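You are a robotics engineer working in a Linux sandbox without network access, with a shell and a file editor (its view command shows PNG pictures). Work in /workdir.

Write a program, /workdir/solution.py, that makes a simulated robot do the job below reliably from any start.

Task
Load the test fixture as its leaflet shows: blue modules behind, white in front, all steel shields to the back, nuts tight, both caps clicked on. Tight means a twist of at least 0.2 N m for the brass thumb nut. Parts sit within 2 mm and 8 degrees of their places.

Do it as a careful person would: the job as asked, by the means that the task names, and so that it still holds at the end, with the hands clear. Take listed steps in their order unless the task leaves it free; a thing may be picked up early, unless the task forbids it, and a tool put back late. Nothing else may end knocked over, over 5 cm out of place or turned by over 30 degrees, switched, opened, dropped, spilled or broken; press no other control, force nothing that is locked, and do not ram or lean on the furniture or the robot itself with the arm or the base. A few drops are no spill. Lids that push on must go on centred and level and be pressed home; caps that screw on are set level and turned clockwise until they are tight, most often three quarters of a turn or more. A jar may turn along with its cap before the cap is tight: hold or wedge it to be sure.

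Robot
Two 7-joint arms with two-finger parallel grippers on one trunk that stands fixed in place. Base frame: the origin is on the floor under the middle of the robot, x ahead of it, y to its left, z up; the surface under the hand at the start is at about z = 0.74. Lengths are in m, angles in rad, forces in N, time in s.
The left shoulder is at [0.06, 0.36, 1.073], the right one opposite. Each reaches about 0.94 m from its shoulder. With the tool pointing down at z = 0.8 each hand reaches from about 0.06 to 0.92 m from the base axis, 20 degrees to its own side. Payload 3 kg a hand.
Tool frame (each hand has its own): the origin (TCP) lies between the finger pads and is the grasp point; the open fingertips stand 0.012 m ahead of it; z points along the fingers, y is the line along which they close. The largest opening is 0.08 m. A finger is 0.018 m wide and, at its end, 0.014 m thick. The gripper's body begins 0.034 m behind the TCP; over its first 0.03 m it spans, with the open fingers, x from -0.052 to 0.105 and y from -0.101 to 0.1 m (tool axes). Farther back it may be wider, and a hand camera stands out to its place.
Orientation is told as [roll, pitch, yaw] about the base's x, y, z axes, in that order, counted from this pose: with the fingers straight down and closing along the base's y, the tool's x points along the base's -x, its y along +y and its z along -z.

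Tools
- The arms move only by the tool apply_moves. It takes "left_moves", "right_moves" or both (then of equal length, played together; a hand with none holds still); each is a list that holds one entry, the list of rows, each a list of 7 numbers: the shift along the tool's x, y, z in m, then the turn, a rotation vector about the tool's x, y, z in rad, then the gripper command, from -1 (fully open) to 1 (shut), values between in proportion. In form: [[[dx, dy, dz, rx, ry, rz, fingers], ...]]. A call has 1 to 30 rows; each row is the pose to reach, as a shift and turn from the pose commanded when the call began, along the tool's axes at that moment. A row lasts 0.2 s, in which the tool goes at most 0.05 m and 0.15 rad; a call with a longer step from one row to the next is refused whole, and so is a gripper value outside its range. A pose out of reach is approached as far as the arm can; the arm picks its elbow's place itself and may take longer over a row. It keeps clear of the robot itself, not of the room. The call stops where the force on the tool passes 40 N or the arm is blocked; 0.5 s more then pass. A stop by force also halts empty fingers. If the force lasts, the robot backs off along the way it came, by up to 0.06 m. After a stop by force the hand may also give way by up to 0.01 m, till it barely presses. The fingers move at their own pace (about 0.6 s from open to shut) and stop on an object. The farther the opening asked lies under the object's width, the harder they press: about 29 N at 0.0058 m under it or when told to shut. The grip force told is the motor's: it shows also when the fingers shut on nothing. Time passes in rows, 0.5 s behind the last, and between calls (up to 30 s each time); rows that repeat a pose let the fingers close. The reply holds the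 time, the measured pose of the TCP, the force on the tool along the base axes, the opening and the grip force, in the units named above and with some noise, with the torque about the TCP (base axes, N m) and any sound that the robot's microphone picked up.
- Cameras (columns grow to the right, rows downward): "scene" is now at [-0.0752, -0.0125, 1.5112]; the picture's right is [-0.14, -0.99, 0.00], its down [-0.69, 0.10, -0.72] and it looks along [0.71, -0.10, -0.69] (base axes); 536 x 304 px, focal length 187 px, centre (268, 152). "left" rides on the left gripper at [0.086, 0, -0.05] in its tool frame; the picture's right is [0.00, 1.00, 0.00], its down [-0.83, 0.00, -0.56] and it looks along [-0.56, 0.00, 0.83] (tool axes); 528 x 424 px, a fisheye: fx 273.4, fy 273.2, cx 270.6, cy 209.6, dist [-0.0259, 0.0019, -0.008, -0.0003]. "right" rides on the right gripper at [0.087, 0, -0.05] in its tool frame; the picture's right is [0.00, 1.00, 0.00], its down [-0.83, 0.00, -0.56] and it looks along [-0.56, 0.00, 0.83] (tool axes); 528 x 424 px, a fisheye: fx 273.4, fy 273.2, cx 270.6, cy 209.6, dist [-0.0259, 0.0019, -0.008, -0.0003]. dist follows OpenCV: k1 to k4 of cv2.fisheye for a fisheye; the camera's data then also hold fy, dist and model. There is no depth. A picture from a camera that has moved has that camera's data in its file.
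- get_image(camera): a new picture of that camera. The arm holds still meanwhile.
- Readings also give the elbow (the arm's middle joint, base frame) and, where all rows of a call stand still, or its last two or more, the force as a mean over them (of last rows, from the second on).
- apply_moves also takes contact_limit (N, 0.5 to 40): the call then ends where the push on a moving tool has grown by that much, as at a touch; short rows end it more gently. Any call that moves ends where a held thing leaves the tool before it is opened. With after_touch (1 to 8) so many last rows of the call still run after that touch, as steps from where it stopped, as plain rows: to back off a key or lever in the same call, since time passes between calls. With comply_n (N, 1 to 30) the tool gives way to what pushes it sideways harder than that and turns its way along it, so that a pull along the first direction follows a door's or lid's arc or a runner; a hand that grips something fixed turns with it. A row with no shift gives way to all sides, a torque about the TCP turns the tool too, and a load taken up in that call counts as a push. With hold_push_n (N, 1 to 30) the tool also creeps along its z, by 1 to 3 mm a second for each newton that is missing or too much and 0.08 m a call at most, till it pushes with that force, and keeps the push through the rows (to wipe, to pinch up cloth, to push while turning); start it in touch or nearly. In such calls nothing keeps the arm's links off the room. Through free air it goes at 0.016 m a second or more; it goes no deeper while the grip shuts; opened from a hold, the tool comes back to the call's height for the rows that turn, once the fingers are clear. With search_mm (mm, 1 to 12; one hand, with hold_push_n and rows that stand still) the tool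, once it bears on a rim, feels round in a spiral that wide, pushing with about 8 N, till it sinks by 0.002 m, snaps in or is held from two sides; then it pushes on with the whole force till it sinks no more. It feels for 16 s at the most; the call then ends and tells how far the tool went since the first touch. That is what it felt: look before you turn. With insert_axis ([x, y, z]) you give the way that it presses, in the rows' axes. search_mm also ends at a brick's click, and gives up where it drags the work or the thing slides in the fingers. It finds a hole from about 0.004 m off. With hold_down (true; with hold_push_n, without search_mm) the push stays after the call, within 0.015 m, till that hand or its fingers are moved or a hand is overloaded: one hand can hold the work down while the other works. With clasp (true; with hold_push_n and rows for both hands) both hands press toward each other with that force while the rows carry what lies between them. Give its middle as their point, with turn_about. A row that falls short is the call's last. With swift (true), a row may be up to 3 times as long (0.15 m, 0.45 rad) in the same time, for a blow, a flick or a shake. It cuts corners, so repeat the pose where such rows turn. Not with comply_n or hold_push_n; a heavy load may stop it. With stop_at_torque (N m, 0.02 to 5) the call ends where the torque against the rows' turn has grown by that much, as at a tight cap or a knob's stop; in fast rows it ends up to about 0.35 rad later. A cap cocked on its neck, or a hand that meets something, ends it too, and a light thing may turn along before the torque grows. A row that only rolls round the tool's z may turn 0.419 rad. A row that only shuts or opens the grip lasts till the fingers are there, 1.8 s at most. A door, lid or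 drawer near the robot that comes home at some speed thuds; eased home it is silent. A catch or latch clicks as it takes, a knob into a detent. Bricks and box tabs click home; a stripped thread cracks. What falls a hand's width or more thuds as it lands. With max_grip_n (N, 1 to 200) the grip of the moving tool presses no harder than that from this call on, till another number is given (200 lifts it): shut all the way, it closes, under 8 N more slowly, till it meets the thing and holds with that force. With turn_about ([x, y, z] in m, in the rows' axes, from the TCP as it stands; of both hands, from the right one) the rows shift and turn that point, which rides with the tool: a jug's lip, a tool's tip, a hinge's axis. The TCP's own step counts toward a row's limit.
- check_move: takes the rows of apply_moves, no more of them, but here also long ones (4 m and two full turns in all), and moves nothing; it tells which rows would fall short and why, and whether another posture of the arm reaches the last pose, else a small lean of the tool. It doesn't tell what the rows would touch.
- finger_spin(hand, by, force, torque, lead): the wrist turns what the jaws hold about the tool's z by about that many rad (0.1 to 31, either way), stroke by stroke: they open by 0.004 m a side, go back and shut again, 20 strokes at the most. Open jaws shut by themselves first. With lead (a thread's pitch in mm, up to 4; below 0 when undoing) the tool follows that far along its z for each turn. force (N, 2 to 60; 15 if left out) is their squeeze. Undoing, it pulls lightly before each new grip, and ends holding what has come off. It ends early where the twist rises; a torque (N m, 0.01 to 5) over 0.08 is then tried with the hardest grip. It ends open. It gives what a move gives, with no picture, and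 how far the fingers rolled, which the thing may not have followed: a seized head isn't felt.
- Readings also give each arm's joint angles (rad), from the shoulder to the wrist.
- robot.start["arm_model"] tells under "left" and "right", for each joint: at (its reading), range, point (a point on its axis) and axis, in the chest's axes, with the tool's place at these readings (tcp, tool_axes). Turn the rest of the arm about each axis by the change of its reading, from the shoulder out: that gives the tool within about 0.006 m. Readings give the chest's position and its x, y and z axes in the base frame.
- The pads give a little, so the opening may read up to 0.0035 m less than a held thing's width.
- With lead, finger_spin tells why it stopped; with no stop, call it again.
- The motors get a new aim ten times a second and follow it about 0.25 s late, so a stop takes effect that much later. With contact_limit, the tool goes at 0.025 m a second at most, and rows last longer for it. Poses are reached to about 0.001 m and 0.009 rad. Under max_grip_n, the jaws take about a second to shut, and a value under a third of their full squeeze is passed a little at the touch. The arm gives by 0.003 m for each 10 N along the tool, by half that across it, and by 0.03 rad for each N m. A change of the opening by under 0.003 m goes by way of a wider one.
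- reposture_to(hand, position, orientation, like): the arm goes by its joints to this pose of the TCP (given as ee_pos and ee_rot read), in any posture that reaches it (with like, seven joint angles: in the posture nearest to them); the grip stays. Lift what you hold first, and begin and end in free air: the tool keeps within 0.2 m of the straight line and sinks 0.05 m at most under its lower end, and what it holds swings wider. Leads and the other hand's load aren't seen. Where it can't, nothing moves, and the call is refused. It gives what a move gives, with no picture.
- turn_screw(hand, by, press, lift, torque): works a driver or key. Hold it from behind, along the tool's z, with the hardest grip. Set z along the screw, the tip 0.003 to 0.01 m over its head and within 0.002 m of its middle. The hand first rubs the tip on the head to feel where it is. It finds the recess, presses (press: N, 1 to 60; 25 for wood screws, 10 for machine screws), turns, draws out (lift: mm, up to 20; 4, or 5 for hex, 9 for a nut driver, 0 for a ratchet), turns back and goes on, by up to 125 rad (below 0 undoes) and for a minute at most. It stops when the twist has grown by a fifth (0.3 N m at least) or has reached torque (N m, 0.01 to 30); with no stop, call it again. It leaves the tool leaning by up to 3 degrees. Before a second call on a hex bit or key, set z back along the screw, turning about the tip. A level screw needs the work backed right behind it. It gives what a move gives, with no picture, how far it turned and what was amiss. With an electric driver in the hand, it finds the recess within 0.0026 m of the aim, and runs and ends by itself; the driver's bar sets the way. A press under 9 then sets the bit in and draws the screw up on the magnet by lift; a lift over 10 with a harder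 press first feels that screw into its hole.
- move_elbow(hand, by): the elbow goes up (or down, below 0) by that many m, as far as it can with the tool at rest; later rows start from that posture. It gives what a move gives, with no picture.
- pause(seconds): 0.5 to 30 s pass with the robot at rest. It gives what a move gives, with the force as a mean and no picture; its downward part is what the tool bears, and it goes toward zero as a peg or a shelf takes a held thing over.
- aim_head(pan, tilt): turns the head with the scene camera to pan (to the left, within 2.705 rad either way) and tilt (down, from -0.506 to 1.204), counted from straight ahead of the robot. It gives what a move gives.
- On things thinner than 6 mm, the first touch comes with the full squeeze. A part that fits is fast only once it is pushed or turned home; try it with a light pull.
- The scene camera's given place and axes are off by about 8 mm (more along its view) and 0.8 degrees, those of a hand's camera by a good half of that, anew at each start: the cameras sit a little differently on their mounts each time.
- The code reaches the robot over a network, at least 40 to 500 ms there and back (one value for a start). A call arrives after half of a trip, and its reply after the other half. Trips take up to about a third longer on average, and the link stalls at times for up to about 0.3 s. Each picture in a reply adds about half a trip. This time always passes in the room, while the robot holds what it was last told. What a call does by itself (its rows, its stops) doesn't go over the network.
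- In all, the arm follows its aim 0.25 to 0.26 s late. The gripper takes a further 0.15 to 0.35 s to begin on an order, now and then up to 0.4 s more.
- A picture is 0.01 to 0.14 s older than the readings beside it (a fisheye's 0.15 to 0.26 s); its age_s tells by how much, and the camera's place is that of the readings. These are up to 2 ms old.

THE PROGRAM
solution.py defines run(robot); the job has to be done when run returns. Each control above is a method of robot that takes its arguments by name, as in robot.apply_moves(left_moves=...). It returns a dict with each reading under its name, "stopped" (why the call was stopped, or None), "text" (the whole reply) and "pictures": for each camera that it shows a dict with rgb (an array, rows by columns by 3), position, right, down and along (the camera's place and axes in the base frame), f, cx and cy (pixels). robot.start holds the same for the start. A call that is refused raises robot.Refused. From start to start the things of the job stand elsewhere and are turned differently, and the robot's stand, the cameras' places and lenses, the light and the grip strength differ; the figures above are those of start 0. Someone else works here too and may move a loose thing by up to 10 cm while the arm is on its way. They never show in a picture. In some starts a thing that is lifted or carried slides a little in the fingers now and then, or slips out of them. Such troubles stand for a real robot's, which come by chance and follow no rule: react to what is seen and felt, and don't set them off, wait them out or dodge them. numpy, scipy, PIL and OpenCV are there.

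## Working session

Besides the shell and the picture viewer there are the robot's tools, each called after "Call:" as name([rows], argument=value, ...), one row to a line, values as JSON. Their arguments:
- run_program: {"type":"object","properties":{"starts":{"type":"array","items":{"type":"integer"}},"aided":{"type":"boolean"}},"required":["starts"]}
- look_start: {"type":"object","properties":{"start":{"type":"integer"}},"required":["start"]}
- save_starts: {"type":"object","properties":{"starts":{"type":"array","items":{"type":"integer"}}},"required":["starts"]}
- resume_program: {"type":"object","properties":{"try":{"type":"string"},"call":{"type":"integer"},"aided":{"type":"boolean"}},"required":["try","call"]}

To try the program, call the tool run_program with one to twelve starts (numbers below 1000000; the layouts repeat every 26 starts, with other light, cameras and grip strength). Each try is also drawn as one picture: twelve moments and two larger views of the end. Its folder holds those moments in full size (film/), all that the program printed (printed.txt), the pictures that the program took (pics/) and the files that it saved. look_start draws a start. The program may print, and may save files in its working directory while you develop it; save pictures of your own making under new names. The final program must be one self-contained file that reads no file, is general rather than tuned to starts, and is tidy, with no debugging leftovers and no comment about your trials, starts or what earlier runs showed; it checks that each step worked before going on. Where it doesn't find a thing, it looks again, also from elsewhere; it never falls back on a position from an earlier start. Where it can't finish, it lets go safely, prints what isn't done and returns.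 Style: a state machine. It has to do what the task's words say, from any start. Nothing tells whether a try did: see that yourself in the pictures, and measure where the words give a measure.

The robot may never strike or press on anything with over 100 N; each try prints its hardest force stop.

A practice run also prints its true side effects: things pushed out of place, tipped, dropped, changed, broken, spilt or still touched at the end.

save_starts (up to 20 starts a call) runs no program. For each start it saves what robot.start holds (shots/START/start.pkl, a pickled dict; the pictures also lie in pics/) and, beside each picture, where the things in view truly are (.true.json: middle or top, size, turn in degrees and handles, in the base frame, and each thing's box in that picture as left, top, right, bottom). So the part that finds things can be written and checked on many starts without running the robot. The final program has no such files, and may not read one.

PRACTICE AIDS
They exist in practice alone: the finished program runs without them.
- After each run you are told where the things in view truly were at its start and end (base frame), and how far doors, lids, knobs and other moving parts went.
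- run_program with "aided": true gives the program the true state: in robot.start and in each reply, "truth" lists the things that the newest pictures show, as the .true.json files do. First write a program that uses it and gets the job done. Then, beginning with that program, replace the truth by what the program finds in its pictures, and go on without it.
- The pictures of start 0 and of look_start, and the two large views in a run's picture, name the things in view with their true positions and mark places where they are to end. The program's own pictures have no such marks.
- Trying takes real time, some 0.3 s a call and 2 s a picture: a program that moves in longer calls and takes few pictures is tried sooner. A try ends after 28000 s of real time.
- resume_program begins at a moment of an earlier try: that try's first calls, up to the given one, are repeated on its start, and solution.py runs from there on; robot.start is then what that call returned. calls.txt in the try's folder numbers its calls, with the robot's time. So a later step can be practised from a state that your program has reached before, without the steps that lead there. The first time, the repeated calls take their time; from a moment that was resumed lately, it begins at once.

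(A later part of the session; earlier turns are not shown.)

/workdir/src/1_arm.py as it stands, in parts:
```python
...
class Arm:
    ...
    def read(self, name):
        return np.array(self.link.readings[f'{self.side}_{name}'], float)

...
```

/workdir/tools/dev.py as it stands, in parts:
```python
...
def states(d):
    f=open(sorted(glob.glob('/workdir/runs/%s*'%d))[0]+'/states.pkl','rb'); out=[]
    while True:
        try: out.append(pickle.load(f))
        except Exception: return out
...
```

```bash
cd /workdir; cat src/3_shape.py; cat tools/devwrap.py tools/dev.py tools/s.py tools/mk.sh; ls runs | tail -20; df -h . | tail -1
```

```text
# ------------------------------------------------------------------------------------------- shapes

def rectangle(x0, x1, y0, y1):
    return np.array([(x0, y0), (x1, y0), (x1, y1), (x0, y1)], float)


def circle(radius, x=0., y=0.):
    angles = np.linspace(0, 2 * np.pi, 28 if radius > 7 else 12, endpoint=False)
    return np.stack([x + radius * np.cos(angles), y + radius * np.sin(angles)], 1)


class Shape:
    """What a thing looks like: points along its edges, coloured spots and boxes that block the view. Built in mm."""

    def __init__(self, spacing):
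        self.spacing = spacing
        self.edges = np.zeros((0, 4, 3))       # point, tangent and the normals of the two faces that meet there
        self.sharp = np.zeros(0, bool)         # other edges show only against the background
        self.boxes = np.zeros((0, 2, 3))
        self.spots = {}                        # colour: points and their normals

    def edge(self, a, b, first, second, sharp=True):
        count = int(norm(b - a) / self.spacing) + 1
        new = [((a + (b - a) * (i + .5) / count) * MM, unit(b - a), first, second) for i in range(count)]
        self.edges, self.sharp = np.concatenate([self.edges, new]), np.r_[self.sharp, [sharp] * count]

    def spot(self, colour, points, normal=Z):
        new = [(np.array(point) * MM, normal) for point in points]
        self.spots[colour] = np.concatenate([self.spots.get(colour, np.zeros((0, 2, 3))), new])
        return self

    def mark(self, outline, z, normal=Z):
        corners = np.c_[outline, np.full(len(outline), z)]
        for a, b in zip(corners, np.roll(corners, -1, 0)):
            self.edge(a, b, normal, normal)
        return self

    def prism(self, outline, z0, z1, colour=None, ends=(True, True)):
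        corners, rise, square = np.c_[outline, np.full(len(outline), z0)], (z1 - z0) * Z, len(outline) == 4
        following = np.roll(corners, -1, 0)
        normals = unit(np.cross(following - corners, Z))
        for a, b, normal, before in zip(corners, following, normals, np.roll(normals, 1, 0)):
            if ends[0]:
                self.edge(a, b, normal, -Z)
            if ends[1]:
                self.edge(a + rise, b + rise, normal, Z)
            self.edge(a, a + rise, normal, before, square)
            if colour:
                count = int(norm(b - a) / self.spacing / 3) + 1
                self.spot(colour, [a + (b - a) * (i + .5) / count + rise * t for i in range(count) for t in (.25, .75)], normal)
        for share in [(.5, .5, 0)] if square else [(.36, .36, 0), (.48, .18, 0), (.18, .48, 0)]:
            middle, half = corners.mean(0), np.ptp(corners, axis=0) * share
            self.box(middle - half, middle + half + rise)
        return self

    def box(self, low, high):
        self.boxes = np.concatenate([self.boxes, np.array([[low, high]]) * MM])
        return self

    def hides(self, T, eye, points):
        to_shape = inv(T)
        eye = apply(to_shape, eye)
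        margin = .4 * MM
        return entry_into_boxes(eye, apply(to_shape, points) - eye, self.boxes[:, 0] + margin, self.boxes[:, 1] - margin) < 1


def fixture_shape(with_plate):
    shape = Shape(5)
    for side in (-1, 1):
        shape.mark(circle(13, 0, side * TERMINAL_Y / MM), 0)
        shape.prism(circle(4, 0, side * TERMINAL_Y / MM), 0, 10, ends=(False, False))
        for row in (FRONT_ROW, BACK_ROW):
            shape.prism(circle(3, row / MM, side * STUD_Y / MM), 2, 36, ends=(False, False))
        for x in (-10, 140):
            shape.mark(circle(3.8, x, side * 140), .5)
    if with_plate:
        shape.spacing = 12
        shape.prism(rectangle(-20, 150, -150, 150), -PLATE_HEIGHT / MM, 0)
    return shape


def markings_shape():
    """What on the fixture has the colour of a part: its terminals and its lettering."""
    shape = Shape(5).box((-14, -36, 0), (-2, 36, .5)).box((138, -46, 0), (149, 46, .5))
    for side in (-1, 1):
        shape.prism(circle(13, 0, side * TERMINAL_Y / MM), 0, .5).prism(circle(4, 0, side * TERMINAL_Y / MM), 0, 13)
    return shape


def leaflet_shape():
    """The room that the leaflet takes up as it leans back from its foot."""
    shape, steps = Shape(10), [0, 3, 7, 12, 20, 30, 45, 65, 90, 130]
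    for front, back in zip(steps, steps[1:]):
        shape.box((front, -213, 0), (140, 213, back * np.tan(66 * DEG)))
    return shape


def tray_shape():
    shape = Shape(10).box((-56, -114, 0), (56, 114, 4))
    for x, y in ((-56, -114), (52, 110)):
        shape.box((x, -114, 0), (x + 4, 114, 8)).box((-56, y, 0), (56, y + 4, 8))
    return shape


def module_shape(colour):
    shape = Shape(2).prism(rectangle(-12.9, 12.9, -7.3, 7.3), 0, 5.7, colour)
    shape.mark(circle(2.9, LENS_X), 6.6).mark(rectangle(2, 11.1, -5.5, 5.5), 7.7).box((-7, -5.5, 5), (11.1, 5.5, 6.8))
    shape.spot(colour, [(x, y, 6) for x in (-10.5, -6, -1) for y in (-5.3, 5.3)] + [(-10, 0, 6)])
    return shape.spot(colour, [(x, y, 0) for x in (-10, -5, 0, 5, 10) for y in (-3, 0, 3)], -Z)


def nut_shape():
    shape = Shape(2.5).prism(circle(12.6), 5, 15, 'brass').prism(circle(6), 0, 5, 'brass')
    shape.mark(circle(3.1), 15).mark(circle(3.1), 0, -Z)
    return shape.spot('brass', [(*p, 15) for p in circle(9)]).spot('brass', [(*p, 5) for p in circle(10)], -Z)


def cap_shape(colour):
    shape = Shape(2.5).prism(circle(8.8), 0, 22, colour).mark(circle(5), 0, -Z)
    return shape.spot(colour, [(*p, 22) for p in circle(6)]).spot(colour, [(*p, 0) for p in circle(6.9)], -Z)


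def nest_shape():
    shape = Shape(7).prism(rectangle(-17, 17, -110, 110), 0, 7.1)
    shape.spacing = 3.5
    for side in (-1, 1):
        y = side * STUD_Y / MM
        shape.prism(rectangle(-17, 17, y - 12, y + 12), 0, 16.6).mark(circle(3.5, 0, y), 16.6).mark(circle(3.5, 0, y), 0, -Z)
        shape.spot('pale', [(*p, 17) for p in rectangle(-11, 11, y - 8, y + 8)])
        for y in POCKETS_Y / MM:
            shape.prism(rectangle(side * 15.3 - 1.5, side * 15.3 + 1.5, y - 10.9, y + 10.9), 7.1, 11.3, ends=(False, True))
    for z, normal in ((8, Z), (0, -Z)):
        shape.spot('pale', [(x, y, z) for x in (-9, 9) for y in range(-95, 96, 19)], normal)
    for side in (-1, 1):
        shape.spot('pale', [(17 * side, y, 4) for y in range(-120, 121, 30)], side * X)
    return shape


def contact_shape():
    shape = Shape(6).prism(rectangle(-8, 8, -134, 134), .7, 10, 'brass').mark(rectangle(-6.7, 6.7, -100, 100), 10.5)
    for side in (-1, 1):
        shape.mark(circle(3.65, 0, side * STUD_Y / MM), 10).mark(circle(3.65, 0, side * STUD_Y / MM), 0, -Z)
        shape.spot('brass', [(x, side * y, 10) for x in (-4, 4) for y in (105, 113, 130)])
    shape.spot('green', [(0, y, 11) for y in range(-95, 96, 5)])
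    return shape.spot('brass', [(0, y, 0) for y in range(-95, 96, 19)], -Z)


FIXTURE, MARKINGS, LEAFLET, TRAY = fixture_shape(True), markings_shape(), leaflet_shape(), tray_shape()


# ------------------------------------------------------------------------------------------- fitting shapes to pictures

class Edges:
    """The visible edges of a shape in one view, with the picture's contrast on lines across them."""
    STEP = .5

    def __init__(self, shape, T, view, span, blockers=()):
        self.view = view
        sight = apply(inv(T), view.eye) - shape.edges[:, 0]
        first, second = dot(sight, shape.edges[:, 2]) > 0, dot(sight, shape.edges[:, 3]) > 0
        edges = shape.edges[(first ^ second) | (first & shape.sharp)]
        edges = edges[in_sight(apply(T, edges[:, 0]), view, [(shape, T), *blockers])]
        self.points, self.count = edges[:, 0], len(edges)
        if not self.count:
            return
        points = apply(T, self.points)
        self.pixels = view.project(points)
        slopes = (view.project(points[:, None] + 1e-4 * np.eye(3)) - self.pixels[:, None]) / 1e-4
        along = unit(np.einsum('nij,ni->nj', slopes, edges[:, 1] @ T[:3, :3].T))
        self.across = along[:, ::-1] * [1, -1]
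        pull = np.einsum('nij,nj->ni', slopes, self.across)
        self.jacobian = np.c_[pull, np.cross(points - origin(T), pull)]     # pixels for each unit of motion
        offsets = np.arange(-span - 1, span + 1.1, self.STEP)
        strip = view.sample(self.pixels[:, None] + self.across[:, None] * offsets[:, None])
        slope = norm(strip[:, 2:] - strip[:, :-2]) / (.06 * strip[:, 1:-1].mean(-1) + 4)
        before, here, after = slope[:, :-2], slope[:, 1:-1], slope[:, 2:]
        self.strength = np.where((here > before) & (here >= after), here ** 2 / (1 + here ** 2), 0)
        between = (before - after) / np.minimum(before - 2 * here + after, -1e-6) / 2
        self.offsets = offsets[2:-2] + self.STEP * np.clip(between, -.5, .5)

    def nearest(self, tolerance):
        """For each point, how many pixels off its best match in the picture lies, and how good that is."""
        merit = self.strength * np.exp(-.5 * (self.offsets / tolerance) ** 2)
        rows, best = np.arange(self.count), merit.argmax(1)
        return self.offsets[rows, best], merit[rows, best]


def in_sight(points, view, blockers):
    seen, eye = view.sees(points), view.eye
    for shape, T in blockers:
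        seen &= ~shape.hides(T, eye, points)
    return seen


def edges_in(views, shape, T, span, blockers):
    return [edges for edges in (Edges(shape, T, view, span, blockers) for view in views) if edges.count]


def freedom(x=0., y=0., z=0., tilt=0., yaw=0.):
    """The motions that a fit may make, one column each, from typical sizes in mm and degrees."""
    sizes = np.array([x * MM, y * MM, z * MM, tilt * DEG, tilt * DEG, yaw * DEG])
    return np.diag(sizes)[:, sizes > 0]


def fit(shape, T, views, motions, blockers=(), span=12):
    """Moves a shape onto the edges in the pictures: a random search, then least squares."""
    found = edges_in(views, shape, T, span, blockers)
    if not found:
        return T
    strength = np.concatenate([edges.strength for edges in found])
    jacobian = np.concatenate([edges.jacobian for edges in found]) @ motions
    best = np.zeros(motions.shape[1])
    for spread, tolerance in ((1, 2), (.4, 1.3), (.15, .9)):
        bell = -.5 * (np.arange(-8, 9) * Edges.STEP / tolerance) ** 2
        merit = np.exp(ndimage.grey_dilation(np.log(strength + 1e-3), structure=bell[None]))
        merit[:, [0, -1]] = 0
        trials = best + spread * np.r_[[0 * best], RANDOM.normal(size=(120 * len(best), len(best)))]
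        columns = np.clip((trials @ jacobian.T + span) / Edges.STEP + .5, 0, merit.shape[1] - 1).astype(int)
        best = trials[(merit[np.arange(len(merit)), columns].mean(1) - .004 * dot(trials, trials)).argmax()]
    T = nudged(T, motions @ best)
    for tolerance in (1.6, 1.1, .8):
        found = edges_in(views, shape, T, 4, blockers)
        if not found:
            break
        offsets, merit = np.concatenate([edges.nearest(tolerance) for edges in found], 1)
        jacobian = np.concatenate([edges.jacobian for edges in found]) @ motions
        weighted = jacobian.T * merit
        step = np.linalg.solve(weighted @ jacobian + np.eye(len(best)), weighted @ offsets - best)
        T, best = nudged(T, motions @ step), best + step
    return T


def edge_support(shape, T, views, blockers=()):
    found = edges_in(views, shape, T, 3, blockers)
    return sum(edges.nearest(1.)[1].sum() for edges in found) / (sum(edges.count for edges in found) + 8)


def colour_support(shape, T, views, blockers=()):
    total, count = 0., 1.
    for view, (colour, spots) in itertools.product(views, shape.spots.items()):
        points = apply(T, spots[:, 0])
        weights = np.clip(dot(unit(view.eye - points), spots[:, 1] @ T[:3, :3].T) - .15, 0, 1)
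        weights *= in_sight(points, view, [(shape, T), *blockers])
        total, count = total + weights @ view.likeness(colour, points[None])[0], count + weights.sum()
    return total / count


def calibrate(fixture, views, arms):
    """Fits the fixture's pose and the cameras' mounts to pictures of the fixture from many sides."""
    whole, marks = fixture_shape(True), fixture_shape(False)
    typical = np.r_[50, 50, 2, 100, np.tile([5, 5, 5, 10, 10, 10], len(arms))] * 1e-3

    def adopt(values):
        values = values * typical
        for arm, mount in zip(arms, values[4:].reshape(-1, 6)):
            arm.mount = pose(mount[:3], mount[3:])
        return nudged(fixture, np.r_[values[:3], 0, 0, values[3]])

    def residuals(values):
        T = adopt(values)
        return np.concatenate([dot(e.view.project(apply(T, e.points)) - e.pixels, e.across) for e in found]) - offsets

    values = np.zeros(len(typical))
    adopt(values)
    seen = [fit(whole, fixture, [view], freedom(7, 7, 3, 0, 1), span=36) for view in views]
    seen = [fit(whole, T, [view], freedom(2, 2, 2, .5, .5)) for T, view in zip(seen, views)]
    for tolerance in (2, 2, 1.2, .8):
        found = [edges for T, view in zip(seen, views) for edges in edges_in([view], marks, T, 5, ())]
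        offsets, merit = np.concatenate([edges.nearest(tolerance) for edges in found], 1)
        for scale in (8, 3, 1, .5):
            error = residuals(values)
            jacobian = np.stack([(residuals(values + d) - error) / .01 for d in .01 * np.eye(len(values))], 1)
            weighted = jacobian.T * merit / (1 + (error / scale / tolerance) ** 2)
            values = values - np.linalg.solve(weighted @ jacobian + np.eye(len(values)), weighted @ error + values)
        seen = [adopt(values)] * len(views)
    return seen[0], min(edge_support(marks, seen[0], [view for view in views if view.arm is arm]) for arm in arms)



# ---- development wrapper
import pickle as _pk, sys as _sys, time as _time, traceback as _tb
np.set_printoptions(precision=1, suppress=True, linewidth=200)
class _Rec:
    def __init__(s, robot):
        s._r = robot; s.Refused = robot.Refused; s._f = open('replies.pkl', 'wb'); s.n = 0; s.truth = None
        s.start = robot.start if 'left_ee_pos' in robot.start else robot.pause(seconds=.5)
        _pk.dump(('start', {}, dict(s.start)), s._f); s.last = s.start
    def __getattr__(s, name):
        def f(**kw):
            r = getattr(s._r, name)(**kw); s.n += 1; s.last = r
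            if name == 'get_image': s.truth = r.get('truth')
            if r.get('stopped') or r.get('heard'): print('      #%d' % s.n, (r.get('stopped') or '')[:44], r.get('heard') or '', *[r.get(k[:-5] + 'wrist_force') for k in kw if k.endswith('moves')])
            _pk.dump((name, kw, {k: v for k, v in r.items() if k != 'text'}), s._f); s._f.flush(); return r
        return f
_K = dict(NEST=NEST, CONTACT=CONTACT, BLUE=BLUE, WHITE=WHITE, NUT=NUT, RED=RED, YELLOW=YELLOW); _N = {id(v): k for k, v in _K.items()}
def _dump(j):
    return dict(fixture=j.fixture, fur=[(s is LEAFLET, T) for s, T in j.furniture], loose=[(_N[id(p.kind)], p.pose) for p in j.loose], part=j.loose.index(j.part) if j.part in j.loose else None,
                places=[{k: v for k, v in p.__dict__.items() if k not in ('kind', 'nest')} for p in j.places], place=j.places.index(j.place), arms=[(a.side, a.mount, a.balance, a.opening, a.aim) for a in j.arms],
                carry=j.carry and {k: (v.side if k == 'arm' else v) for k, v in j.carry.__dict__.items()}, holding=j.holding)
def _load(j, d, inset):
    j.fixture = d['fixture']; j.furniture = [(LEAFLET if l else TRAY, T) for l, T in d['fur']]; j.loose = [Part(_K[k], T) for k, T in d['loose']]; j.part = None if d['part'] is None else j.loose[d['part']]
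    for p, q in zip(j.places, d['places']): p.__dict__.update(q)
    j.place = j.places[d['place']]; A = {a.side: a for a in j.arms}; j.arms = [A[a[0]] for a in d['arms']]; j.inset = inset; j.first_views = None; j.calibrated = True; j.holding = d['holding']
    for a, q in zip(j.arms, d['arms']): a.mount, a.balance, a.opening, a.aim = q[1:]
    if d['carry']: j.carry = Carry.__new__(Carry); j.carry.__dict__.update(d['carry']); j.carry.arm = A[j.carry.arm]
def _true(kind, T):
    c = apply(T, kind.middle); L = [t for t in REC.truth or [] if all(w in t['name'] for w in kind.name.split()) and norm(np.array(t['centre']) - c) < .03]
    return 'at %s yaw %.1f tilt %.1f' % (c * 1e3, heading_of(T[:3, 0]) / DEG, tilt_of(T) / DEG) + ''.join(' TRUE%s y%.0f t%.0f' % ((np.array(t['centre']) - c) * 1e3, t['yaw'] + 90, t['tilt']) for t in L)
def _wrap(name):
    f = getattr(Job, name)
    def g(j):
        n = REC.n; _pk.dump((n, name, _dump(j)), _SF); _SF.flush(); part = j.part; t = _time.process_time()
        for k in ('match', 'hover', 'slid', 'short'): j.__dict__.pop(k, 0)
        try: return f(j)
        finally:
            o = ['%s=%s' % (k, np.round(np.array(j.__dict__[k]) * (1e3 if k == 'short' else 1), 2).tolist()) for k in ('match', 'hover', 'slid', 'short') if k in j.__dict__]
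            if name in ('inspect', 'check') and part: o.append(_true(part.kind, part.pose))
            if name in ('align', 'check_grasp'): o.append(_true(part.kind, j.arm.pose @ inv(j.carry.grasp)))
            if name == 'pick': o.append('w %.1f g %.0f' % (j.arm.width * 1e3, j.arm.read('grip_force')))
            if name == 'calibrate': o.append('%s %.1f' % (origin(j.fixture) * 1e3, heading_of(j.fixture[:3, 0]) * 1e3))
            if name == 'survey': o.append(' '.join(_N[id(p.kind)][:2] + ('!' if tilt_of(p.pose) > .01 else '') for p in j.loose) + ' fur %d' % len(j.furniture)); np.save('inset.npy', j.inset.astype(np.float16))
            if name == 'plan' and j.carry:
                c = j.carry; G = c.grasp; o.append('%s %s head %.0f z %s at %s -> %s %.0f' % (c.arm.side, 'final' if c.final else 'via', heading_of((part.pose @ G)[:3, 1]) / DEG - 90, np.arcsin(G[:2, 2]) / DEG, origin(G) * 1e3, origin(c.target)[:2] * 1e3, heading_of(c.target[:3, 0]) / DEG))
            if o: print('  #%d-%d t%.0f c%.0f %s' % (n, REC.n, j.link.readings['time_s'], _time.process_time() - t, name), *o)
    setattr(Job, name, g)
_run = run
def run(robot):
    global REC, _SF
    for _n in 'locate calibrate survey choose inspect plan pick transport set_down check_grasp align insert check fasten recover review'.split():
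        if hasattr(Job, _n): _wrap(_n)
    _t = Spanner.tighten
    def tighten(s):
        r = _t(s); print('    tighten', s.arm.side, len(s.stroke) * 3, 'turns %.1f' % (s.turned / 6.283), *['%.0f' % (t * 100) for t in s.torques]); return r
    Spanner.tighten = tighten
    REC = _Rec(robot); _SF = open('states.pkl', 'wb'); out = _sys.stdout; _sys.stdout = open('log.txt', 'w', buffering=1)
    try: _run(REC)
    except Exception: print(_tb.format_exc())
    finally: print('cpu', round(_time.process_time()), 'calls', REC.n); _sys.stdout = out
import glob,pickle,sys,os,time
for _f in sorted(glob.glob('/workdir/src/[0-9]*.py')): exec(compile(open(_f).read(),_f,'exec'))
np.set_printoptions(precision=2,suppress=True,linewidth=200)
def replies(d):
    if not os.path.isdir(d): d=sorted(glob.glob('/workdir/runs/%s*'%d))[-1] if not os.path.isdir('/workdir/runs/'+d) else '/workdir/runs/'+d
    f=open(d+'/replies.pkl','rb'); out=[]
    while True:
        try: out.append(pickle.load(f))
        except Exception: return out
class Dummy: pass
def views_of(d):
    R=replies(d); rb=Dummy(); rb.start=R[0][2]; link=Link(rb); arms={s:Arm(link,s) for s in('left','right')}; V=[]
    for i,(n,kw,r) in enumerate(R):
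        if n=='get_image':
            v=View(r['pictures'][kw['camera']],arms[kw['camera']]); v.truth=r.get('truth'); v.n=i; v.raw=r['pictures'][kw['camera']]['rgb']; V.append(v)
        elif n!='check_move': link.readings=r
    return V,arms
def save(f,ims,cols):
    ims=[np.clip(i,0,255).astype(np.uint8) for i in ims]; ims=[np.dstack([i]*3) if i.ndim==2 else i for i in ims]
    H=max(i.shape[0] for i in ims); W=max(i.shape[1] for i in ims)
    ims=[cv2.copyMakeBorder(np.ascontiguousarray(i),0,H-i.shape[0]+2,0,W-i.shape[1]+2,0) for i in ims]
    while len(ims)%cols: ims.append(ims[0]*0)
    cv2.imwrite(f,np.vstack([np.hstack(ims[i:i+cols]) for i in range(0,len(ims),cols)])[...,::-1])
def crop(v,centre,half=50,sc=3,pts=(),text='',halfy=None):
    halfy=halfy or half; c=v.project(np.asarray(centre)); M=np.array([[-sc,0,sc*(half+c[0])],[0,-sc,sc*(halfy+c[1])]],float)
    im=cv2.warpAffine(np.asarray(v.raw),M,(int(2*half*sc),int(2*halfy*sc)),flags=cv2.INTER_CUBIC); im=(255*(im/255.)**.75).astype(np.uint8)
    for P,col in zip(pts,[(255,0,255),(0,255,255),(255,255,0),(255,0,0)]*9):
        for u in v.project(P)@M[:,:2].T+M[:,2]: cv2.circle(im,(int(round(u[0])),int(round(u[1]))),1,col,-1)
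    cv2.putText(im,text,(3,12),0,.42,(255,255,0)); return im
exec(open('/workdir/tools/devwrap.py').read().split('def _wrap')[0]); np.set_printoptions(precision=2)
def states(d):
    f=open(sorted(glob.glob('/workdir/runs/%s*'%d))[0]+'/states.pkl','rb'); out=[]
    while True:
        try: out.append(pickle.load(f))
        except Exception: return out
class Run:
    def __init__(s,d):
        s.dir=sorted(glob.glob('/workdir/runs/%s*'%d))[0]; s.V,s.A=views_of(s.dir); s.S=states(d)
        for side,mount,bal,*_ in s.S[-1][2]['arms']: s.A[side].mount,s.A[side].balance=mount,bal
        s.F=s.S[-1][2]['fixture']
    def views(s,a,b): return [v for v in s.V if a<v.n<=b]
    def job(s,n,name=None):
        st=[x for x in s.S if x[0]==n and name in (None,x[1])][-1]; rb=Dummy(); rb.start=s.A['left'].link.readings; j=Job(rb); j.arms=list(s.A.values()); _load(j,st[2],np.load(s.dir+'/inset.npy').astype(float)); return j
    def steps(s,name):
        for a,b in zip(s.S,s.S[1:]+[(1e9,)]):
            if a[1]==name: yield a[0],s.job(a[0],name),s.views(a[0],b[0])
def overlay(kind,T,v,c=None,h=None,text='',size=130):
    c=apply(T,kind.middle) if c is None else c; h=(h or 7)/norm(v.eye-c); e=Edges(kind.shape,T,v,3); return crop(v,c,h,size/h,[apply(T,e.points)],halfy=h*.75,text=text)
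import sys,re,glob,collections
for d in sorted(sum([glob.glob('/workdir/runs/%s*'%a) for a in sys.argv[1:]],[])):
    L=open(d+'/log.txt').read().split('\n'); print('==',d.split('/')[-1],L[-2],'grip',next((l.split()[-1] for l in L if ' pick ' in l and not l.endswith('g 0')),''),next((l.split('calibrate')[1] for l in L if 'calibrate' in l),''),'picks',sum(' pick ' in l for l in L),'touch',sum('force on' in l for l in L))
    last='';tt=[];n=''
    for l in L[:-2]:
        m=re.match(r'  #(\d+)',l); n=m.group(1) if m else n
        if l.startswith('    tighten'): w=l.split(); tt.append('%s/%d'%(w[4],max([0]+[int(x) for x in w[5:]])))
        elif not l.startswith(('  #','      #')) and not l.endswith('done') and l!=last: print('  #'+n,l[:110]); last=l
    print('  nuts',*tt,'| snaps',sum('snap' in l for l in L),'| other sounds',[l.strip()[:40] for l in L if re.search('pop|crack|thud',l)])
cd /workdir && cat src/[0-9]*.py tools/devwrap.py > solution.py && python3 -c "import solution"
012_start2
013_start1
014_start1
015_start1
016_start1
017_start1
018_start1
019_start1
020_start1
021_start0
022_start10
022_start16
022_start22
022_start5
022_start7
023_start10
024_start1
025_start0
025_start1
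025_start2
/dev/vda        252G  2.6G   79G   4% /
```

```bash
cd /workdir; python3 tools/s.py 025; grep tighten runs/025_start0/log.txt | cut -c1-170; grep tighten runs/025_start1/log.txt | cut -c1-170; ls runs/025_start0; cat runs/025_start0/printed.txt | tail -30 | cut -c1-400
```

```text
== 025_start0 cpu 97 calls 1785 grip 29  [732.8 -50.7 754. ] 0.2 picks 48 touch 7
  #69 back nest bar: the right arm stopped: it fell short
  #106 front nest bar: the part seems to have been moved
  #108 front nest bar: the part lies elsewhere than it did
  #116 front nest bar: the right arm stopped: it fell short
  #256 no. 3 blue module: the part has slid in the fingers
  #286 no. 3 blue module: the part slipped out of the fingers
  #402 no. 1 white module: the part has slid in the fingers
  #461 no. 2 white module: the part slipped out of the fingers
  #467 no. 2 white module: the part lies elsewhere than it did
  #593 no. 5 white module: the part has slid in the fingers
  #668 front contact bar: the left arm stopped: it fell short
  #1317 front right thumb nut: the part slipped out of the fingers
  #1325 front right thumb nut: the right arm stopped: it fell short
  #1326 front right thumb nut: the part lies elsewhere than it did
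  #1760 right yellow cap: the part does not sit in its place
  #1779 The fixture is loaded.
  nuts 6.0/5 6.4/4 6.7/28 6.3/27 6.3/29 6.1/7 6.2/6 6.2/6 6.3/4 6.4/5 6.5/4 6.6/6 6.7/4 6.7/7 7.0/25 | snaps 3 | other sounds ['#1774  pop [1.0, -0.3, 0.7]']
== 025_start1 cpu 84 calls 1394 grip 37  [733.7 -50.4 753.5] -1.2 picks 42 touch 22
  #204 no. 3 blue module: the part does not go in
  #247 no. 3 blue module: the fingers met something on the way down
  #395 no. 1 white module: the part does not sit in its place
  #409 no. 1 white module: the part has slid in the fingers
  #457 no. 2 white module: the part has slid in the fingers
  #505 no. 3 white module: the part has slid in the fingers
  #1188 front right thumb nut: the part has slid in the fingers
  #1388 The fixture is loaded.
  nuts 6.2/34 6.3/28 2.4/0 6.2/35 6.2/28 | snaps 2 | other sounds []
== 025_start2 cpu 45 calls 308 grip 22  [732.5 -50.7 753.9] 0.2 picks 17 touch 0
  #97 front nest bar: no camera gets near enough
  #301 Not done: front nest bar, no. 1 blue module, no. 2 blue module, no. 3 blue module, no. 4 blue module, no. 5 bl
  nuts | snaps 0 | other sounds []
    tighten left 108 turns 6.0 5 2 -4 -9 -10
    tighten left 108 turns 6.4 2 4 -3 -3 -9
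    tighten left 108 turns 6.7 17 -2 -1 -7 -3 -1 6 19 21 27 17 13 12 10 5 6 1 -11 -2 16 28 25 20 21 13 11 15
    tighten right 150 turns 6.3 6 8 13 15 -0 2 -5 -5 -7 9 9 19 16 23 27 22 22 15 19 4 5 3 4 -3 -4 3 15
    tighten left 282 turns 6.3 8 8 8 14 16 14 28 21 21 16 25 10 12 7 3 1 -6 -16 13 29 28 18 16 14 13 9 4
    tighten right 282 turns 6.1 -3 -1 5 2 7
    tighten right 282 turns 6.2 1 -3 6 -1 5
    tighten right 282 turns 6.2 6 4 -1 -3 -3
    tighten right 282 turns 6.3 3 -0 4 -5 -6
    tighten right 282 turns 6.4 4 3 -1 -4 5
    tighten right 282 turns 6.5 4 3 -0 -3 -6
    tighten right 282 turns 6.6 4 6 1 0 -2
    tighten right 282 turns 6.7 3 1 4 -6 -4
    tighten right 282 turns 6.7 4 7 6 4 -5
    tighten right 282 turns 7.0 11 15 3 1 -9 -14 4 18 8 10 22 25 21 18 23 9 13 6 0 0 1 -10 -6 15 24 24 19
    tighten left 105 turns 6.2 22 23 13 5 -0 -7 -9 3 18 26 20 17 30 32 16 29 20 12 12 13 -3 -2 -6 -7 17 18 34
    tighten right 150 turns 6.3 2 11 16 18 5 9 5 -3 -6 -6 8 12 20 22 5 16 28 23 8 11 22 11 8 0 1 -6 -29
    tighten left 282 turns 2.4 -1 -3 -1 -1 0
    tighten left 282 turns 6.2 7 4 7 10 14 12 13 15 23 29 29 19 15 16 18 8 10 -1 -3 -5 -17 7 35
    tighten right 282 turns 6.2 9 1 9 13 16 4 -4 5 3 -10 6 13 14 18 20 25 27 28 20 23 17 11 6 2 1 -9 -7
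calls.txt
film
film.png
inset.npy
log.txt
pics
printed.txt
replies.pkl
solution.py
states.pkl
```

```bash
cd /workdir; grep -n "fasten\|thumb nut" runs/025_start0/log.txt | cut -c1-150; python3 - <<'E'
exec(open('tools/dev.py').read())
for d in ('025_start0','025_start1'):
    print([(n,s) for n,s,_ in states(d) if s in('fasten','tick_off')][14:])
E
```

```text
231:back left thumb nut: done
241:back right thumb nut: done
250:front left thumb nut: done
255:front right thumb nut: the part slipped out of the fingers
257:front right thumb nut: the right arm stopped: it fell short
259:front right thumb nut: the part lies elsewhere than it did
287:front right thumb nut: done
[]
[]
```

```bash
cd /workdir; for d in runs/01[3-9]* runs/020*; do echo "== $d"; grep -n "stop_at_torque\|finger_spin\|max_grip" $d/solution.py | cut -c1-260; done; python3 - <<'E'
exec(open('tools/dev.py').read())
for d in ('025_start0','025_start1'):
    print([(n,s) for n,s,_ in states(d) if s in('fasten',)])
E
```

```text
== runs/013_start1
== runs/014_start1
109:        l.r = robot.finger_spin(hand='left', by=20, lead=1.0, torque=.3, force=15); l.n = 0
== runs/015_start1
120:        l.grip(0, max_grip_n=12)
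121:        arc(l, c, off, A, B, P, -.001 * (A - B) / 2 / np.pi, stop_at_torque=.12); c = c - .001 * (A - B) / 2 / np.pi * Z
126:        l.grip(0, max_grip_n=200); l.r = robot.pause(seconds=.5); l.show('shut')
127:        arc(l, c, off, A, A - .9, P, 0, turn=.0301, stop_at_torque=.32); l.show('tight'); tr(l, 'nut'); y = l.r['left_ee_rot'][2]; print(y - A)
== runs/016_start1
110:        l.grip(0, max_grip_n=200); l.r = robot.pause(seconds=.5); l.show('shut'); y = A
112:            arc(l, c, off, y, y - D(12), P, 0, turn=.0301, stop_at_torque=.4); y -= D(12); st = l.r['stopped']
== runs/017_start1
110:        l.grip(0, max_grip_n=g); T0 = l.r['left_wrist_torque'][2]; w0 = l.r['left_width']
111:        arc(l, c, off, A, B, P, 0, turn=turn, stop_at_torque=T); st = l.r['stopped']; y = l.r['left_ee_rot'][2]
== runs/018_start1
110:        l.grip(0, max_grip_n=g); T0 = l.r['left_wrist_torque'][2]; w0 = l.r['left_width']; F0 = l.r['left_wrist_force']
111:        arc(l, c, off, A, B, P, 0, turn=turn, stop_at_torque=T); st = l.r['stopped']; y = l.r['left_ee_rot'][2]
== runs/019_start1
109:        l.grip(0, max_grip_n=200); y = A
== runs/020_start1
134:            r.grip(0, max_grip_n=21); arc(r, c, off, A, B, P, 0, stop_at_torque=.1); st = r.r['stopped']; y = r.r['right_ee_rot'][2]
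144:        r.grip(.034, max_grip_n=200); r.go(c + .05 * Z)
[(753, 'fasten'), (1004, 'fasten'), (1175, 'fasten'), (1350, 'fasten')]
[(664, 'fasten'), (859, 'fasten'), (1030, 'fasten'), (1214, 'fasten')]
```

```bash
cd /workdir; sed -n 218,290p runs/025_start0/log.txt | grep -v tighten | cut -c1-170
```

```text
  #733-737 t1550 c1 inspect match=0.85 at [584.9  60.2 747.5] yaw 0.0 tilt 0.0
  #737-737 t1550 c0 plan left final head -60 z [  9.8 -17.2] at [ 0.   0.  16.9] -> [848.9  71.3] 30
  #737-743 t1565 c0 pick hover=[0.93, 0.72] w 24.6 g 29
  #744-745 t1570 c0 check_grasp slid=1.58 at [849.3  69.6 811.9] yaw 29.7 tilt 0.2
      #747 stopped in row 7 (left hand): the force on t  [0.8, 0.0, 0.9]
  #745-749 t1576 c0 insert short=0.1
  #749-753 t1582 c0 check match=[0.88, 0.3, -0.28] at [848.7  71.2 794.4] yaw 0.0 tilt 0.3
      #837 stopped in row 9 (left hand): the torque gre  [1.0, 1.9, -0.3]
      #867 stopped in row 5 (left hand): the torque gre  [1.9, 0.7, 0.2]
      #893 stopped in row 2 (left hand): the torque gre  [0.7, 2.5, 0.2]
back left thumb nut: done
  #984-988 t1972 c0 inspect match=0.88 at [591.3 150.  747.5] yaw 0.0 tilt 0.0 TRUE[-0.3  1.  -0.5] y-33 t0
  #988-988 t1972 c0 plan right final head 80 z [1.7 9.8] at [ 0.   0.  15.9] -> [ 849.  -172.7] -50
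  #988-994 t1987 c0 pick hover=[0.61, 0.74] w 25.2 g 29
  #995-996 t1992 c0 check_grasp slid=0.63 at [ 846.3 -176.3  810.4] yaw -49.9 tilt 0.4 TRUE[0.7 0.3 0.6] y-83 t0
      #998 stopped in row 6 (right hand): the force on   [2.2, 1.9, -6.9]
  #996-1000 t1999 c0 insert short=-0.1
  #1000-1004 t2004 c0 check match=[0.94, 0.45, -0.63] at [ 848.6 -172.4  793.9] yaw 0.0 tilt 0.6 TRUE[0.4 0.4 1.1] y-89 t0
      #1064 stopped in row 18 (right hand): the torque g  [-3.4, 0.5, 1.1]
back right thumb nut: done
  #1155-1160 t2299 c1 inspect match=0.91 at [715.6 226.2 747.5] yaw 0.0 tilt 0.0
  #1160-1160 t2299 c0 plan left final head -60 z [ 2.5 -4.3] at [ 0.   0.  15.2] -> [776.9  71.3] 0
  #1160-1165 t2307 c0 pick hover=[0.98, 0.82] w 24.4 g 29
  #1166-1167 t2311 c0 check_grasp slid=0.24 at [775.9  72.  809.9] yaw 0.0 tilt 0.2 TRUE[ 0.1 -0.   0.1] y24 t0
  #1167-1171 t2317 c0 insert short=0.4
  #1171-1175 t2323 c0 check match=[0.91, 0.24, -0.44] at [777.1  71.2 794.2] yaw 0.0 tilt 0.4 TRUE[-0.1  0.8  0.8] y27 t0
      #1221 stopped in row 30 (left hand): the torque gr  [-2.3, 2.4, 0.1]
front left thumb nut: done
  #1313-1317 t2594 c1 inspect match=0.83 at [618.1 289.3 747.5] yaw 0.0 tilt 0.0 TRUE[-0.1  0.7 -0.5] y0 t0
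  #1317-1317 t2594 c0 plan right final head 60 z [12.2 21.5] at [ 0.   0.  17.2] -> [ 777.  -172.7] -10
  #1317-1323 t2610 c0 pick hover=[2.59, 0.68] w 24.5 g 29
      #1324 stopped in row 8 (right hand): the held thin  [0.8, -2.2, 0.5]
front right thumb nut: the part slipped out of the fingers
  #1325-1326 t2620 c0 inspect at [644.9 215.3 747.8] yaw -1.0 tilt 1.0
front right thumb nut: the right arm stopped: it fell short
  #1326-1330 t2627 c1 inspect match=0.85 at [619.2 288.2 747.5] yaw 0.0 tilt 0.0 TRUE[-0.2  0.8 -0.5] y5 t0
front right thumb nut: the part lies elsewhere than it did
  #1330-1334 t2633 c1 inspect match=0.87 at [618.9 288.7 747.5] yaw 0.0 tilt 0.0 TRUE[ 0.1  0.3 -0.5] y5 t0
  #1334-1334 t2633 c0 plan right final head 60 z [12.2 21.5] at [ 0.   0.  17.2] -> [ 777.  -172.7] -10
  #1334-1340 t2648 c0 pick hover=[1.94, 0.71] w 24.1 g 29
  #1341-1342 t2654 c0 check_grasp slid=2.53 at [ 777.9 -172.6  812.6] yaw -9.9 tilt 0.3 TRUE[0.1 0.6 0.4] y-4 t0
      #1344 stopped in row 7 (right hand): the force on   [0.8, 0.3, 0.5]
  #1342-1346 t2661 c0 insert short=0.0
  #1346-1350 t2667 c0 check match=[1.0, 0.31, -0.8] at [ 776.8 -172.4  793.9] yaw 0.0 tilt 0.1 TRUE[0.2 0.4 1.1] y-4 t0
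      #1397 stopped in row 30 (right hand): the torque g  [-0.8, 0.7, 0.4]
      #1424 stopped in row 2 (right hand): the torque gr  [-1.3, 0.3, -0.4]
      #1450 stopped in row 2 (right hand): the torque gr  [-0.4, 1.7, 0.2]
      #1476 stopped in row 2 (right hand): the torque gr  [-0.1, 3.2, 0.0]
      #1502 stopped in row 2 (right hand): the torque gr  [-2.7, 1.4, 0.5]
      #1528 stopped in row 2 (right hand): the torque gr  [-0.3, 0.2, 0.0]
      #1554 stopped in row 2 (right hand): the torque gr  [1.3, 1.4, 0.2]
      #1580 stopped in row 2 (right hand): the torque gr  [-1.4, 0.8, 0.9]
      #1606 stopped in row 2 (right hand): the torque gr  [-1.8, 0.7, 0.2]
      #1632 stopped in row 2 (right hand): the torque gr  [-0.4, -0.5, 1.0]
front right thumb nut: done
  #1723-1727 t3170 c1 inspect match=0.93 at [600.1 -31.3 751. ] yaw 0.0 tilt 0.0 TRUE[-0.1  0.3  1. ] y-21 t0
  #1727-1727 t3170 c0 plan left final head -80 z [ 0. -0.] at [ 0.  0. 19.] -> [732.8   4.3] 50
  #1727-1734 t3188 c0 pick hover=[1.35, 0.78] w 17.6 g 29
```

```bash
cd /workdir; sed -n 104,125p runs/018_start1/solution.py | cut -c1-250; for d in 017 018 019 020; do echo == $d; cat runs/${d}_start1/printed.txt | cut -c1-210 | head -32; done
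```

```text
def run(robot):
    sys.stdout = open('log.txt', 'w', buffering=1)
    l = Arm(robot, 'left'); P = D(20); off = np.array([-.001, 0, 0])
    c = np.array([.8492, .0712, .7995]); A, B = D(22), D(-62)
    l.go(c + Rz(A) @ off + .01 * Z, rot(A, -P), w=.034); l.fine(c + Rz(A) @ off)
    for g, turn, T in [(21, .14, .3), (21, .14, .3), (21, .14, .3), (21, .05, .3), (21, .05, .25), (21, .05, .2), (200, .05, .3), (200, .14, .3), (200, .1, .35), (200, .1, .4), (200, .1, .4)]:
        l.grip(0, max_grip_n=g); T0 = l.r['left_wrist_torque'][2]; w0 = l.r['left_width']; F0 = l.r['left_wrist_force']
        arc(l, c, off, A, B, P, 0, turn=turn, stop_at_torque=T); st = l.r['stopped']; y = l.r['left_ee_rot'][2]
        t = near(l.r['truth'], 'nut', l.p)
        print(g, turn, T, 'T0', T0, w0, F0, 'turned', round(np.degrees(A - y)), l.r['left_wrist_torque'], l.r['left_wrist_force'], t['yaw'], l.r['left_width'], st, [(a, b) for a, b in l.r.items() if 'sound' in a or 'hear' in a])
        l.grip(.033); arc(l, c, off, l.r['left_ee_rot'][2], A + .001, P, 0)
    l.go(l.p + .05 * Z); l.pic('n5'); l.go([.62, .3, .9], rot())
    r = Arm(robot, 'right'); r.r = l.r; r.p, r.R = r.meas()
    r.go([.66, -.1, .86], rot(), w=.08); cam = r.pic('k0'); im = cam.rgb.astype(float); r.r = robot.pause(seconds=.5)
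== 017
Traceback (most recent call last):
  File "solution.py", line 121, in run
    t = tr(r, name); p = np.array(t['centre']); p[2] = .760
  File "solution.py", line 93, in tr
    t = near(a.r['truth'], name, a.p if p is None else p); print('      TRUE', t['centre'], t['yaw'], t['tilt'], t['foot_top_z'], t['size']); return t
  File "solution.py", line 91, in near
    return min((t for t in T if name in t['name']), key=lambda t: np.linalg.norm(np.array(t['centre'])[:2] - np.array(p)[:2]))
ValueError: min() iterable argument is empty
== 018
== 019
== 020
Traceback (most recent call last):
  File "solution.py", line 134, in run
    r.grip(0, max_grip_n=21); arc(r, c, off, A, B, P, 0, stop_at_torque=.1); st = r.r['stopped']; y = r.r['right_ee_rot'][2]
                              ~~~^^^^^^^^^^^^^^^^^^^^^^^^^^^^^^^^^^^^^^^^^^
  File "solution.py", line 103, in arc
    a.rows(rows, **kw); a.p, a.R = p, R; a.n = 0
    ~~~~~~^^^^^^^^^^^^
  File "solution.py", line 47, in rows
    s.r = s.robot.apply_moves(**{s.side + '_moves': [[[float(x) for x in r] for r in rows]]}, **kw)
          ~~~~~~~~~~~~~~~~~~~^^^^^^^^^^^^^^^^^^^^^^^^^^^^^^^^^^^^^^^^^^^^^^^^^^^^^^^^^^^^^^^^^^^^^^
Refused: row 1 steps farther than a row can; nothing moved
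```

```bash
cd /workdir; for d in 016 017 018 019 020; do echo == $d; cat runs/${d}_start1/log.txt | sed 's/the torque grew//; s/stopped in row/ST/; s/(left hand)//' | cut -c1-175 | head -14; done
```

```text
== 016
shut l t 912.9 p [0.8476, 0.0706, 0.7968] e [-0.7 -0.2  0.3] [-4.  0. -1.] F [-3.5, 2.5, 4.5] T [-0.13, -0.08, 0.03] w 0.0256 g 37.1  
0 0 [-0.048 -0.045 -0.015] [-3.2, 2.0, 4.2] 116.0 [0.781, 0.796] 0.0242 None None
0 1 [0.007 0.01  0.05 ] [-0.2, 2.6, 4.7] 106.0 [0.781, 0.796] 0.0241 None None
0 2 [-0.002  0.09   0.085] [5.0, -1.3, 0.8] 95.0 [0.781, 0.796] 0.0242 None None
0 3 [0.017 0.063 0.085] [5.8, -0.9, 1.1] 84.0 [0.781, 0.796] 0.0241 None None
0 4 [-0.068  0.06   0.087] [8.3, -2.3, 1.5] 72.0 [0.781, 0.796] 0.0241 None None
0 5 [-0.048 -0.015  0.118] [8.7, -1.6, 0.3] 66.0 [0.781, 0.796] 0.0249 None None
shut l t 975.1 p [0.8475, 0.0707, 0.7972] e [-0.8 -0.1  0.7] [ 2.  1. -2.] F [-0.7, 0.5, 0.1] T [0.06, 0.02, -0.04] w 0.0246 g 36.9  
1 0 [-0.035 -0.018  0.125] [-0.8, 3.1, 1.9] 64.0 [0.781, 0.796] 0.0252 None None
1 1 [ 0.008 -0.005 -0.015] [-0.1, 1.9, 4.0] 63.0 [0.781, 0.796] 0.0245 None None
1 2 [-0.023  0.01  -0.21 ] [0.7, 0.9, 2.9] 63.0 [0.781, 0.796] 0.0245 ST 3 : the force on the tool passed its limit at 40 N (the readings are from after the stop); the command
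== 017
200 0.14 0.3 T0 0.02 0.0252 turned 84 [0.11, -0.09, 0.06] [-2.2, -0.5, 3.4] 108.0 [0.781, 0.796] 0.025 None []
200 0.14 0.3 T0 0.0 0.0254 turned 60 [-0.08, -0.14, 0.26] [1.4, 0.2, -0.4] 108.0 [0.781, 0.796] 0.0245 ST 10 :  by the amount asked; the commanded pose is now the measured one
200 0.14 0.3 T0 0.08 0.025 turned 84 [-0.03, 0.08, 0.1] [-0.3, -1.2, 3.1] 107.0 [0.781, 0.796] 0.025 None []
200 0.05 0.3 T0 -0.07 0.0248 turned 23 [0.33, 0.08, 0.06] [-0.2, 2.1, 0.9] 107.0 [0.781, 0.796] 0.0241 ST 10 :  by the amount asked; the commanded pose is now the measured one
200 0.05 0.25 T0 -0.09 0.025 turned 23 [-0.26, 0.03, -0.18] [-0.7, 2.4, 0.5] 106.0 [0.781, 0.796] 0.0243 ST 10 :  by the amount asked; the commanded pose is now the measured o
21 0.05 0.25 T0 -0.02 0.0252 turned 84 [0.0, 0.12, 0.05] [-5.4, -0.6, 3.6] 107.0 [0.781, 0.796] 0.0251 None []
21 0.05 0.3 T0 -0.04 0.0253 turned 84 [0.05, 0.01, 0.06] [-1.5, 0.4, 2.8] 106.0 [0.781, 0.796] 0.0253 None []
21 0.14 0.3 T0 0.05 0.0254 turned 84 [-0.04, 0.03, -0.09] [0.9, -0.3, 2.9] 107.0 [0.781, 0.796] 0.0253 None []
21 0.1 0.35 T0 0.11 0.0254 turned 13 [0.1, 0.02, 0.02] [1.3, 0.4, 0.4] 107.0 [0.781, 0.796] 0.0253 ST 4 : the force on the tool passed its limit at 40 N (the readings are from
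21 0.1 0.4 T0 -0.01 0.0251 turned 84 [-0.01, -0.02, 0.03] [1.0, -2.6, 1.2] 107.0 [0.781, 0.796] 0.0249 None []
200 0.1 0.4 T0 0.02 0.0249 turned 84 [-0.04, -0.04, 0.12] [-0.6, -1.6, 2.8] 107.0 [0.781, 0.796] 0.0249 None []
[('nest bar', [0.777, -0.05, 0.763]), ('contact bar', [0.848, -0.05, 0.777]), ('blue sensor module', [0.841, 0.377, 0.748]), ('blue sensor module', [0.837, 0.336, 0.748]), ('b
== 018
21 0.14 0.3 T0 0.02 0.0252 [0.7, 0.6, -0.8] turned 84 [-0.02, 0.04, -0.28] [-3.0, -2.3, 0.4] 116.0 0.0244 None []
21 0.14 0.3 T0 0.0 0.0252 [-1.1, -2.3, 1.4] turned 84 [0.07, -0.13, -0.17] [1.1, 2.6, -3.1] 116.0 0.0242 None []
21 0.14 0.3 T0 -0.05 0.0256 [0.0, 3.1, 1.2] turned 84 [0.03, -0.03, -0.08] [0.7, 3.4, 1.1] 116.0 0.0242 None []
21 0.05 0.3 T0 0.0 0.0252 [-6.3, 3.7, 0.5] turned 84 [-0.05, 0.03, 0.08] [-1.5, -0.3, -0.2] 116.0 0.0245 None []
21 0.05 0.25 T0 -0.12 0.0252 [1.8, 0.1, -0.1] turned 84 [-0.03, -0.06, -0.14] [-5.6, -1.7, 1.1] 116.0 0.0241 None []
21 0.05 0.2 T0 -0.01 0.0255 [1.0, -0.1, -0.7] turned 14 [0.1, 0.04, 0.19] [-0.1, -0.5, 0.7] 116.0 0.0246 ST 7 :  by the amount asked; the commanded pose is now the measured on
200 0.05 0.3 T0 0.15 0.025 [-1.8, 2.5, -0.2] turned 15 [-0.06, -0.02, -0.25] [0.0, -0.5, -0.8] 116.0 0.0242 ST 7 :  by the amount asked; the commanded pose is now the measured
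200 0.14 0.3 T0 -0.07 0.0251 [1.8, 0.1, 0.3] turned 84 [-0.15, 0.15, -0.34] [0.3, -0.9, 1.2] 116.0 0.0244 None []
200 0.1 0.35 T0 -0.08 0.0252 [-3.6, 1.9, -0.1] turned 84 [0.02, -0.04, -0.11] [-0.3, -2.9, -0.6] 116.0 0.0243 None []
200 0.1 0.4 T0 -0.19 0.0249 [-0.4, 1.3, 0.2] turned 84 [-0.01, 0.04, 0.16] [1.1, 0.7, 0.4] 116.0 0.0242 None []
200 0.1 0.4 T0 0.09 0.0252 [-4.3, 3.6, 2.3] turned 84 [0.0, 0.2, -0.12] [-0.8, 4.4, -0.1] 116.0 0.0242 None []
== 019
19.1 116.0 [0.09, 0.04, 0.13] [-0.9, 0.4, 0.1] 0.0248 36.6 
16.0 116.0 [-0.27, -0.09, -0.19] [-0.7, 0.3, -0.6] 0.0248 36.8 
13.0 116.0 [-0.14, -0.08, -0.28] [-2.6, 1.1, 0.4] 0.0245 37.1 
10.3 116.0 [0.05, 0.05, 0.18] [0.4, -1.6, -0.3] 0.0243 37.3 
7.7 116.0 [0.08, 0.02, 0.36] [1.5, -2.2, -0.8] 0.0243 37.2 
4.9 116.0 [-0.03, -0.04, 0.47] [2.1, -1.1, -0.4] 0.0243 36.9 
0.6 116.0 [-0.25, 0.07, 0.13] [0.3, -0.5, 1.1] 0.025 37.3 
-2.1 116.0 [0.02, -0.05, 0.35] [0.7, 2.1, -0.2] 0.0251 36.7 
-5.0 116.0 [0.16, -0.05, 0.26] [-1.6, 1.2, 0.8] 0.0249 37.3 
-8.5 116.0 [0.17, -0.01, 0.19] [-0.7, -0.1, -1.4] 0.0249 37.3 
-11.0 116.0 [0.01, -0.03, 0.25] [-0.6, -0.2, -3.1] 0.025 36.5 
-14.4 116.0 [-0.03, 0.02, 0.12] [-0.5, -2.2, -3.2] 0.025 37.1 
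-17.4 116.0 [0.01, 0.01, 0.12] [0.5, -0.3, -3.8] 0.0251 37.2 
-20.2 116.0 [0.06, -0.04, 0.05] [-1.8, 0.6, -1.4] 0.0245 37.0 
== 020
shut r t 929.0 p [0.6542, -0.0308, 0.7623] e [ 0.2  0.2 -0.7] [-2.  0. -2.] F [-0.5, -0.2, 0.1] T [0.02, -0.01, 0.02] w 0.0169 g 36.9  
0.016 [0.7312, -0.1059, 0.7933] [-0.23, 0.09, -0.02] {}
0.014 [0.732, -0.1065, 0.7909] [-0.01, -0.05, -0.09] {}
0.012 [0.7322, -0.1053, 0.7888] [0.14, 0.18, -0.11] {}
0.01 [0.7318, -0.1058, 0.786] [-0.26, 0.03, -0.27] {}
0.008 [0.7319, -0.1059, 0.7851] [-0.07, -0.21, -0.26] {}
0.006 [0.7319, -0.1058, 0.7827] [0.23, 0.08, -0.19] {}
0.005 [0.7323, -0.1059, 0.7818] [0.91, 0.46, 0.31] {}
0.004 [0.7323, -0.1056, 0.7813] [1.28, 0.42, 0.59] {}
0.003 [0.7327, -0.1057, 0.7808] [2.59, 0.24, 1.39] {}
0.002 [0.7327, -0.1057, 0.7795] [3.66, 1.53, 1.24] {}
0.001 [0.7328, -0.106, 0.7782] [3.55, 1.62, 1.07] {}
0.0 [0.733, -0.1058, 0.777] [1.11, 0.77, -0.12] {}
-0.001 [0.7331, -0.1058, 0.7767] [0.27, 0.19, 0.87] {}
```

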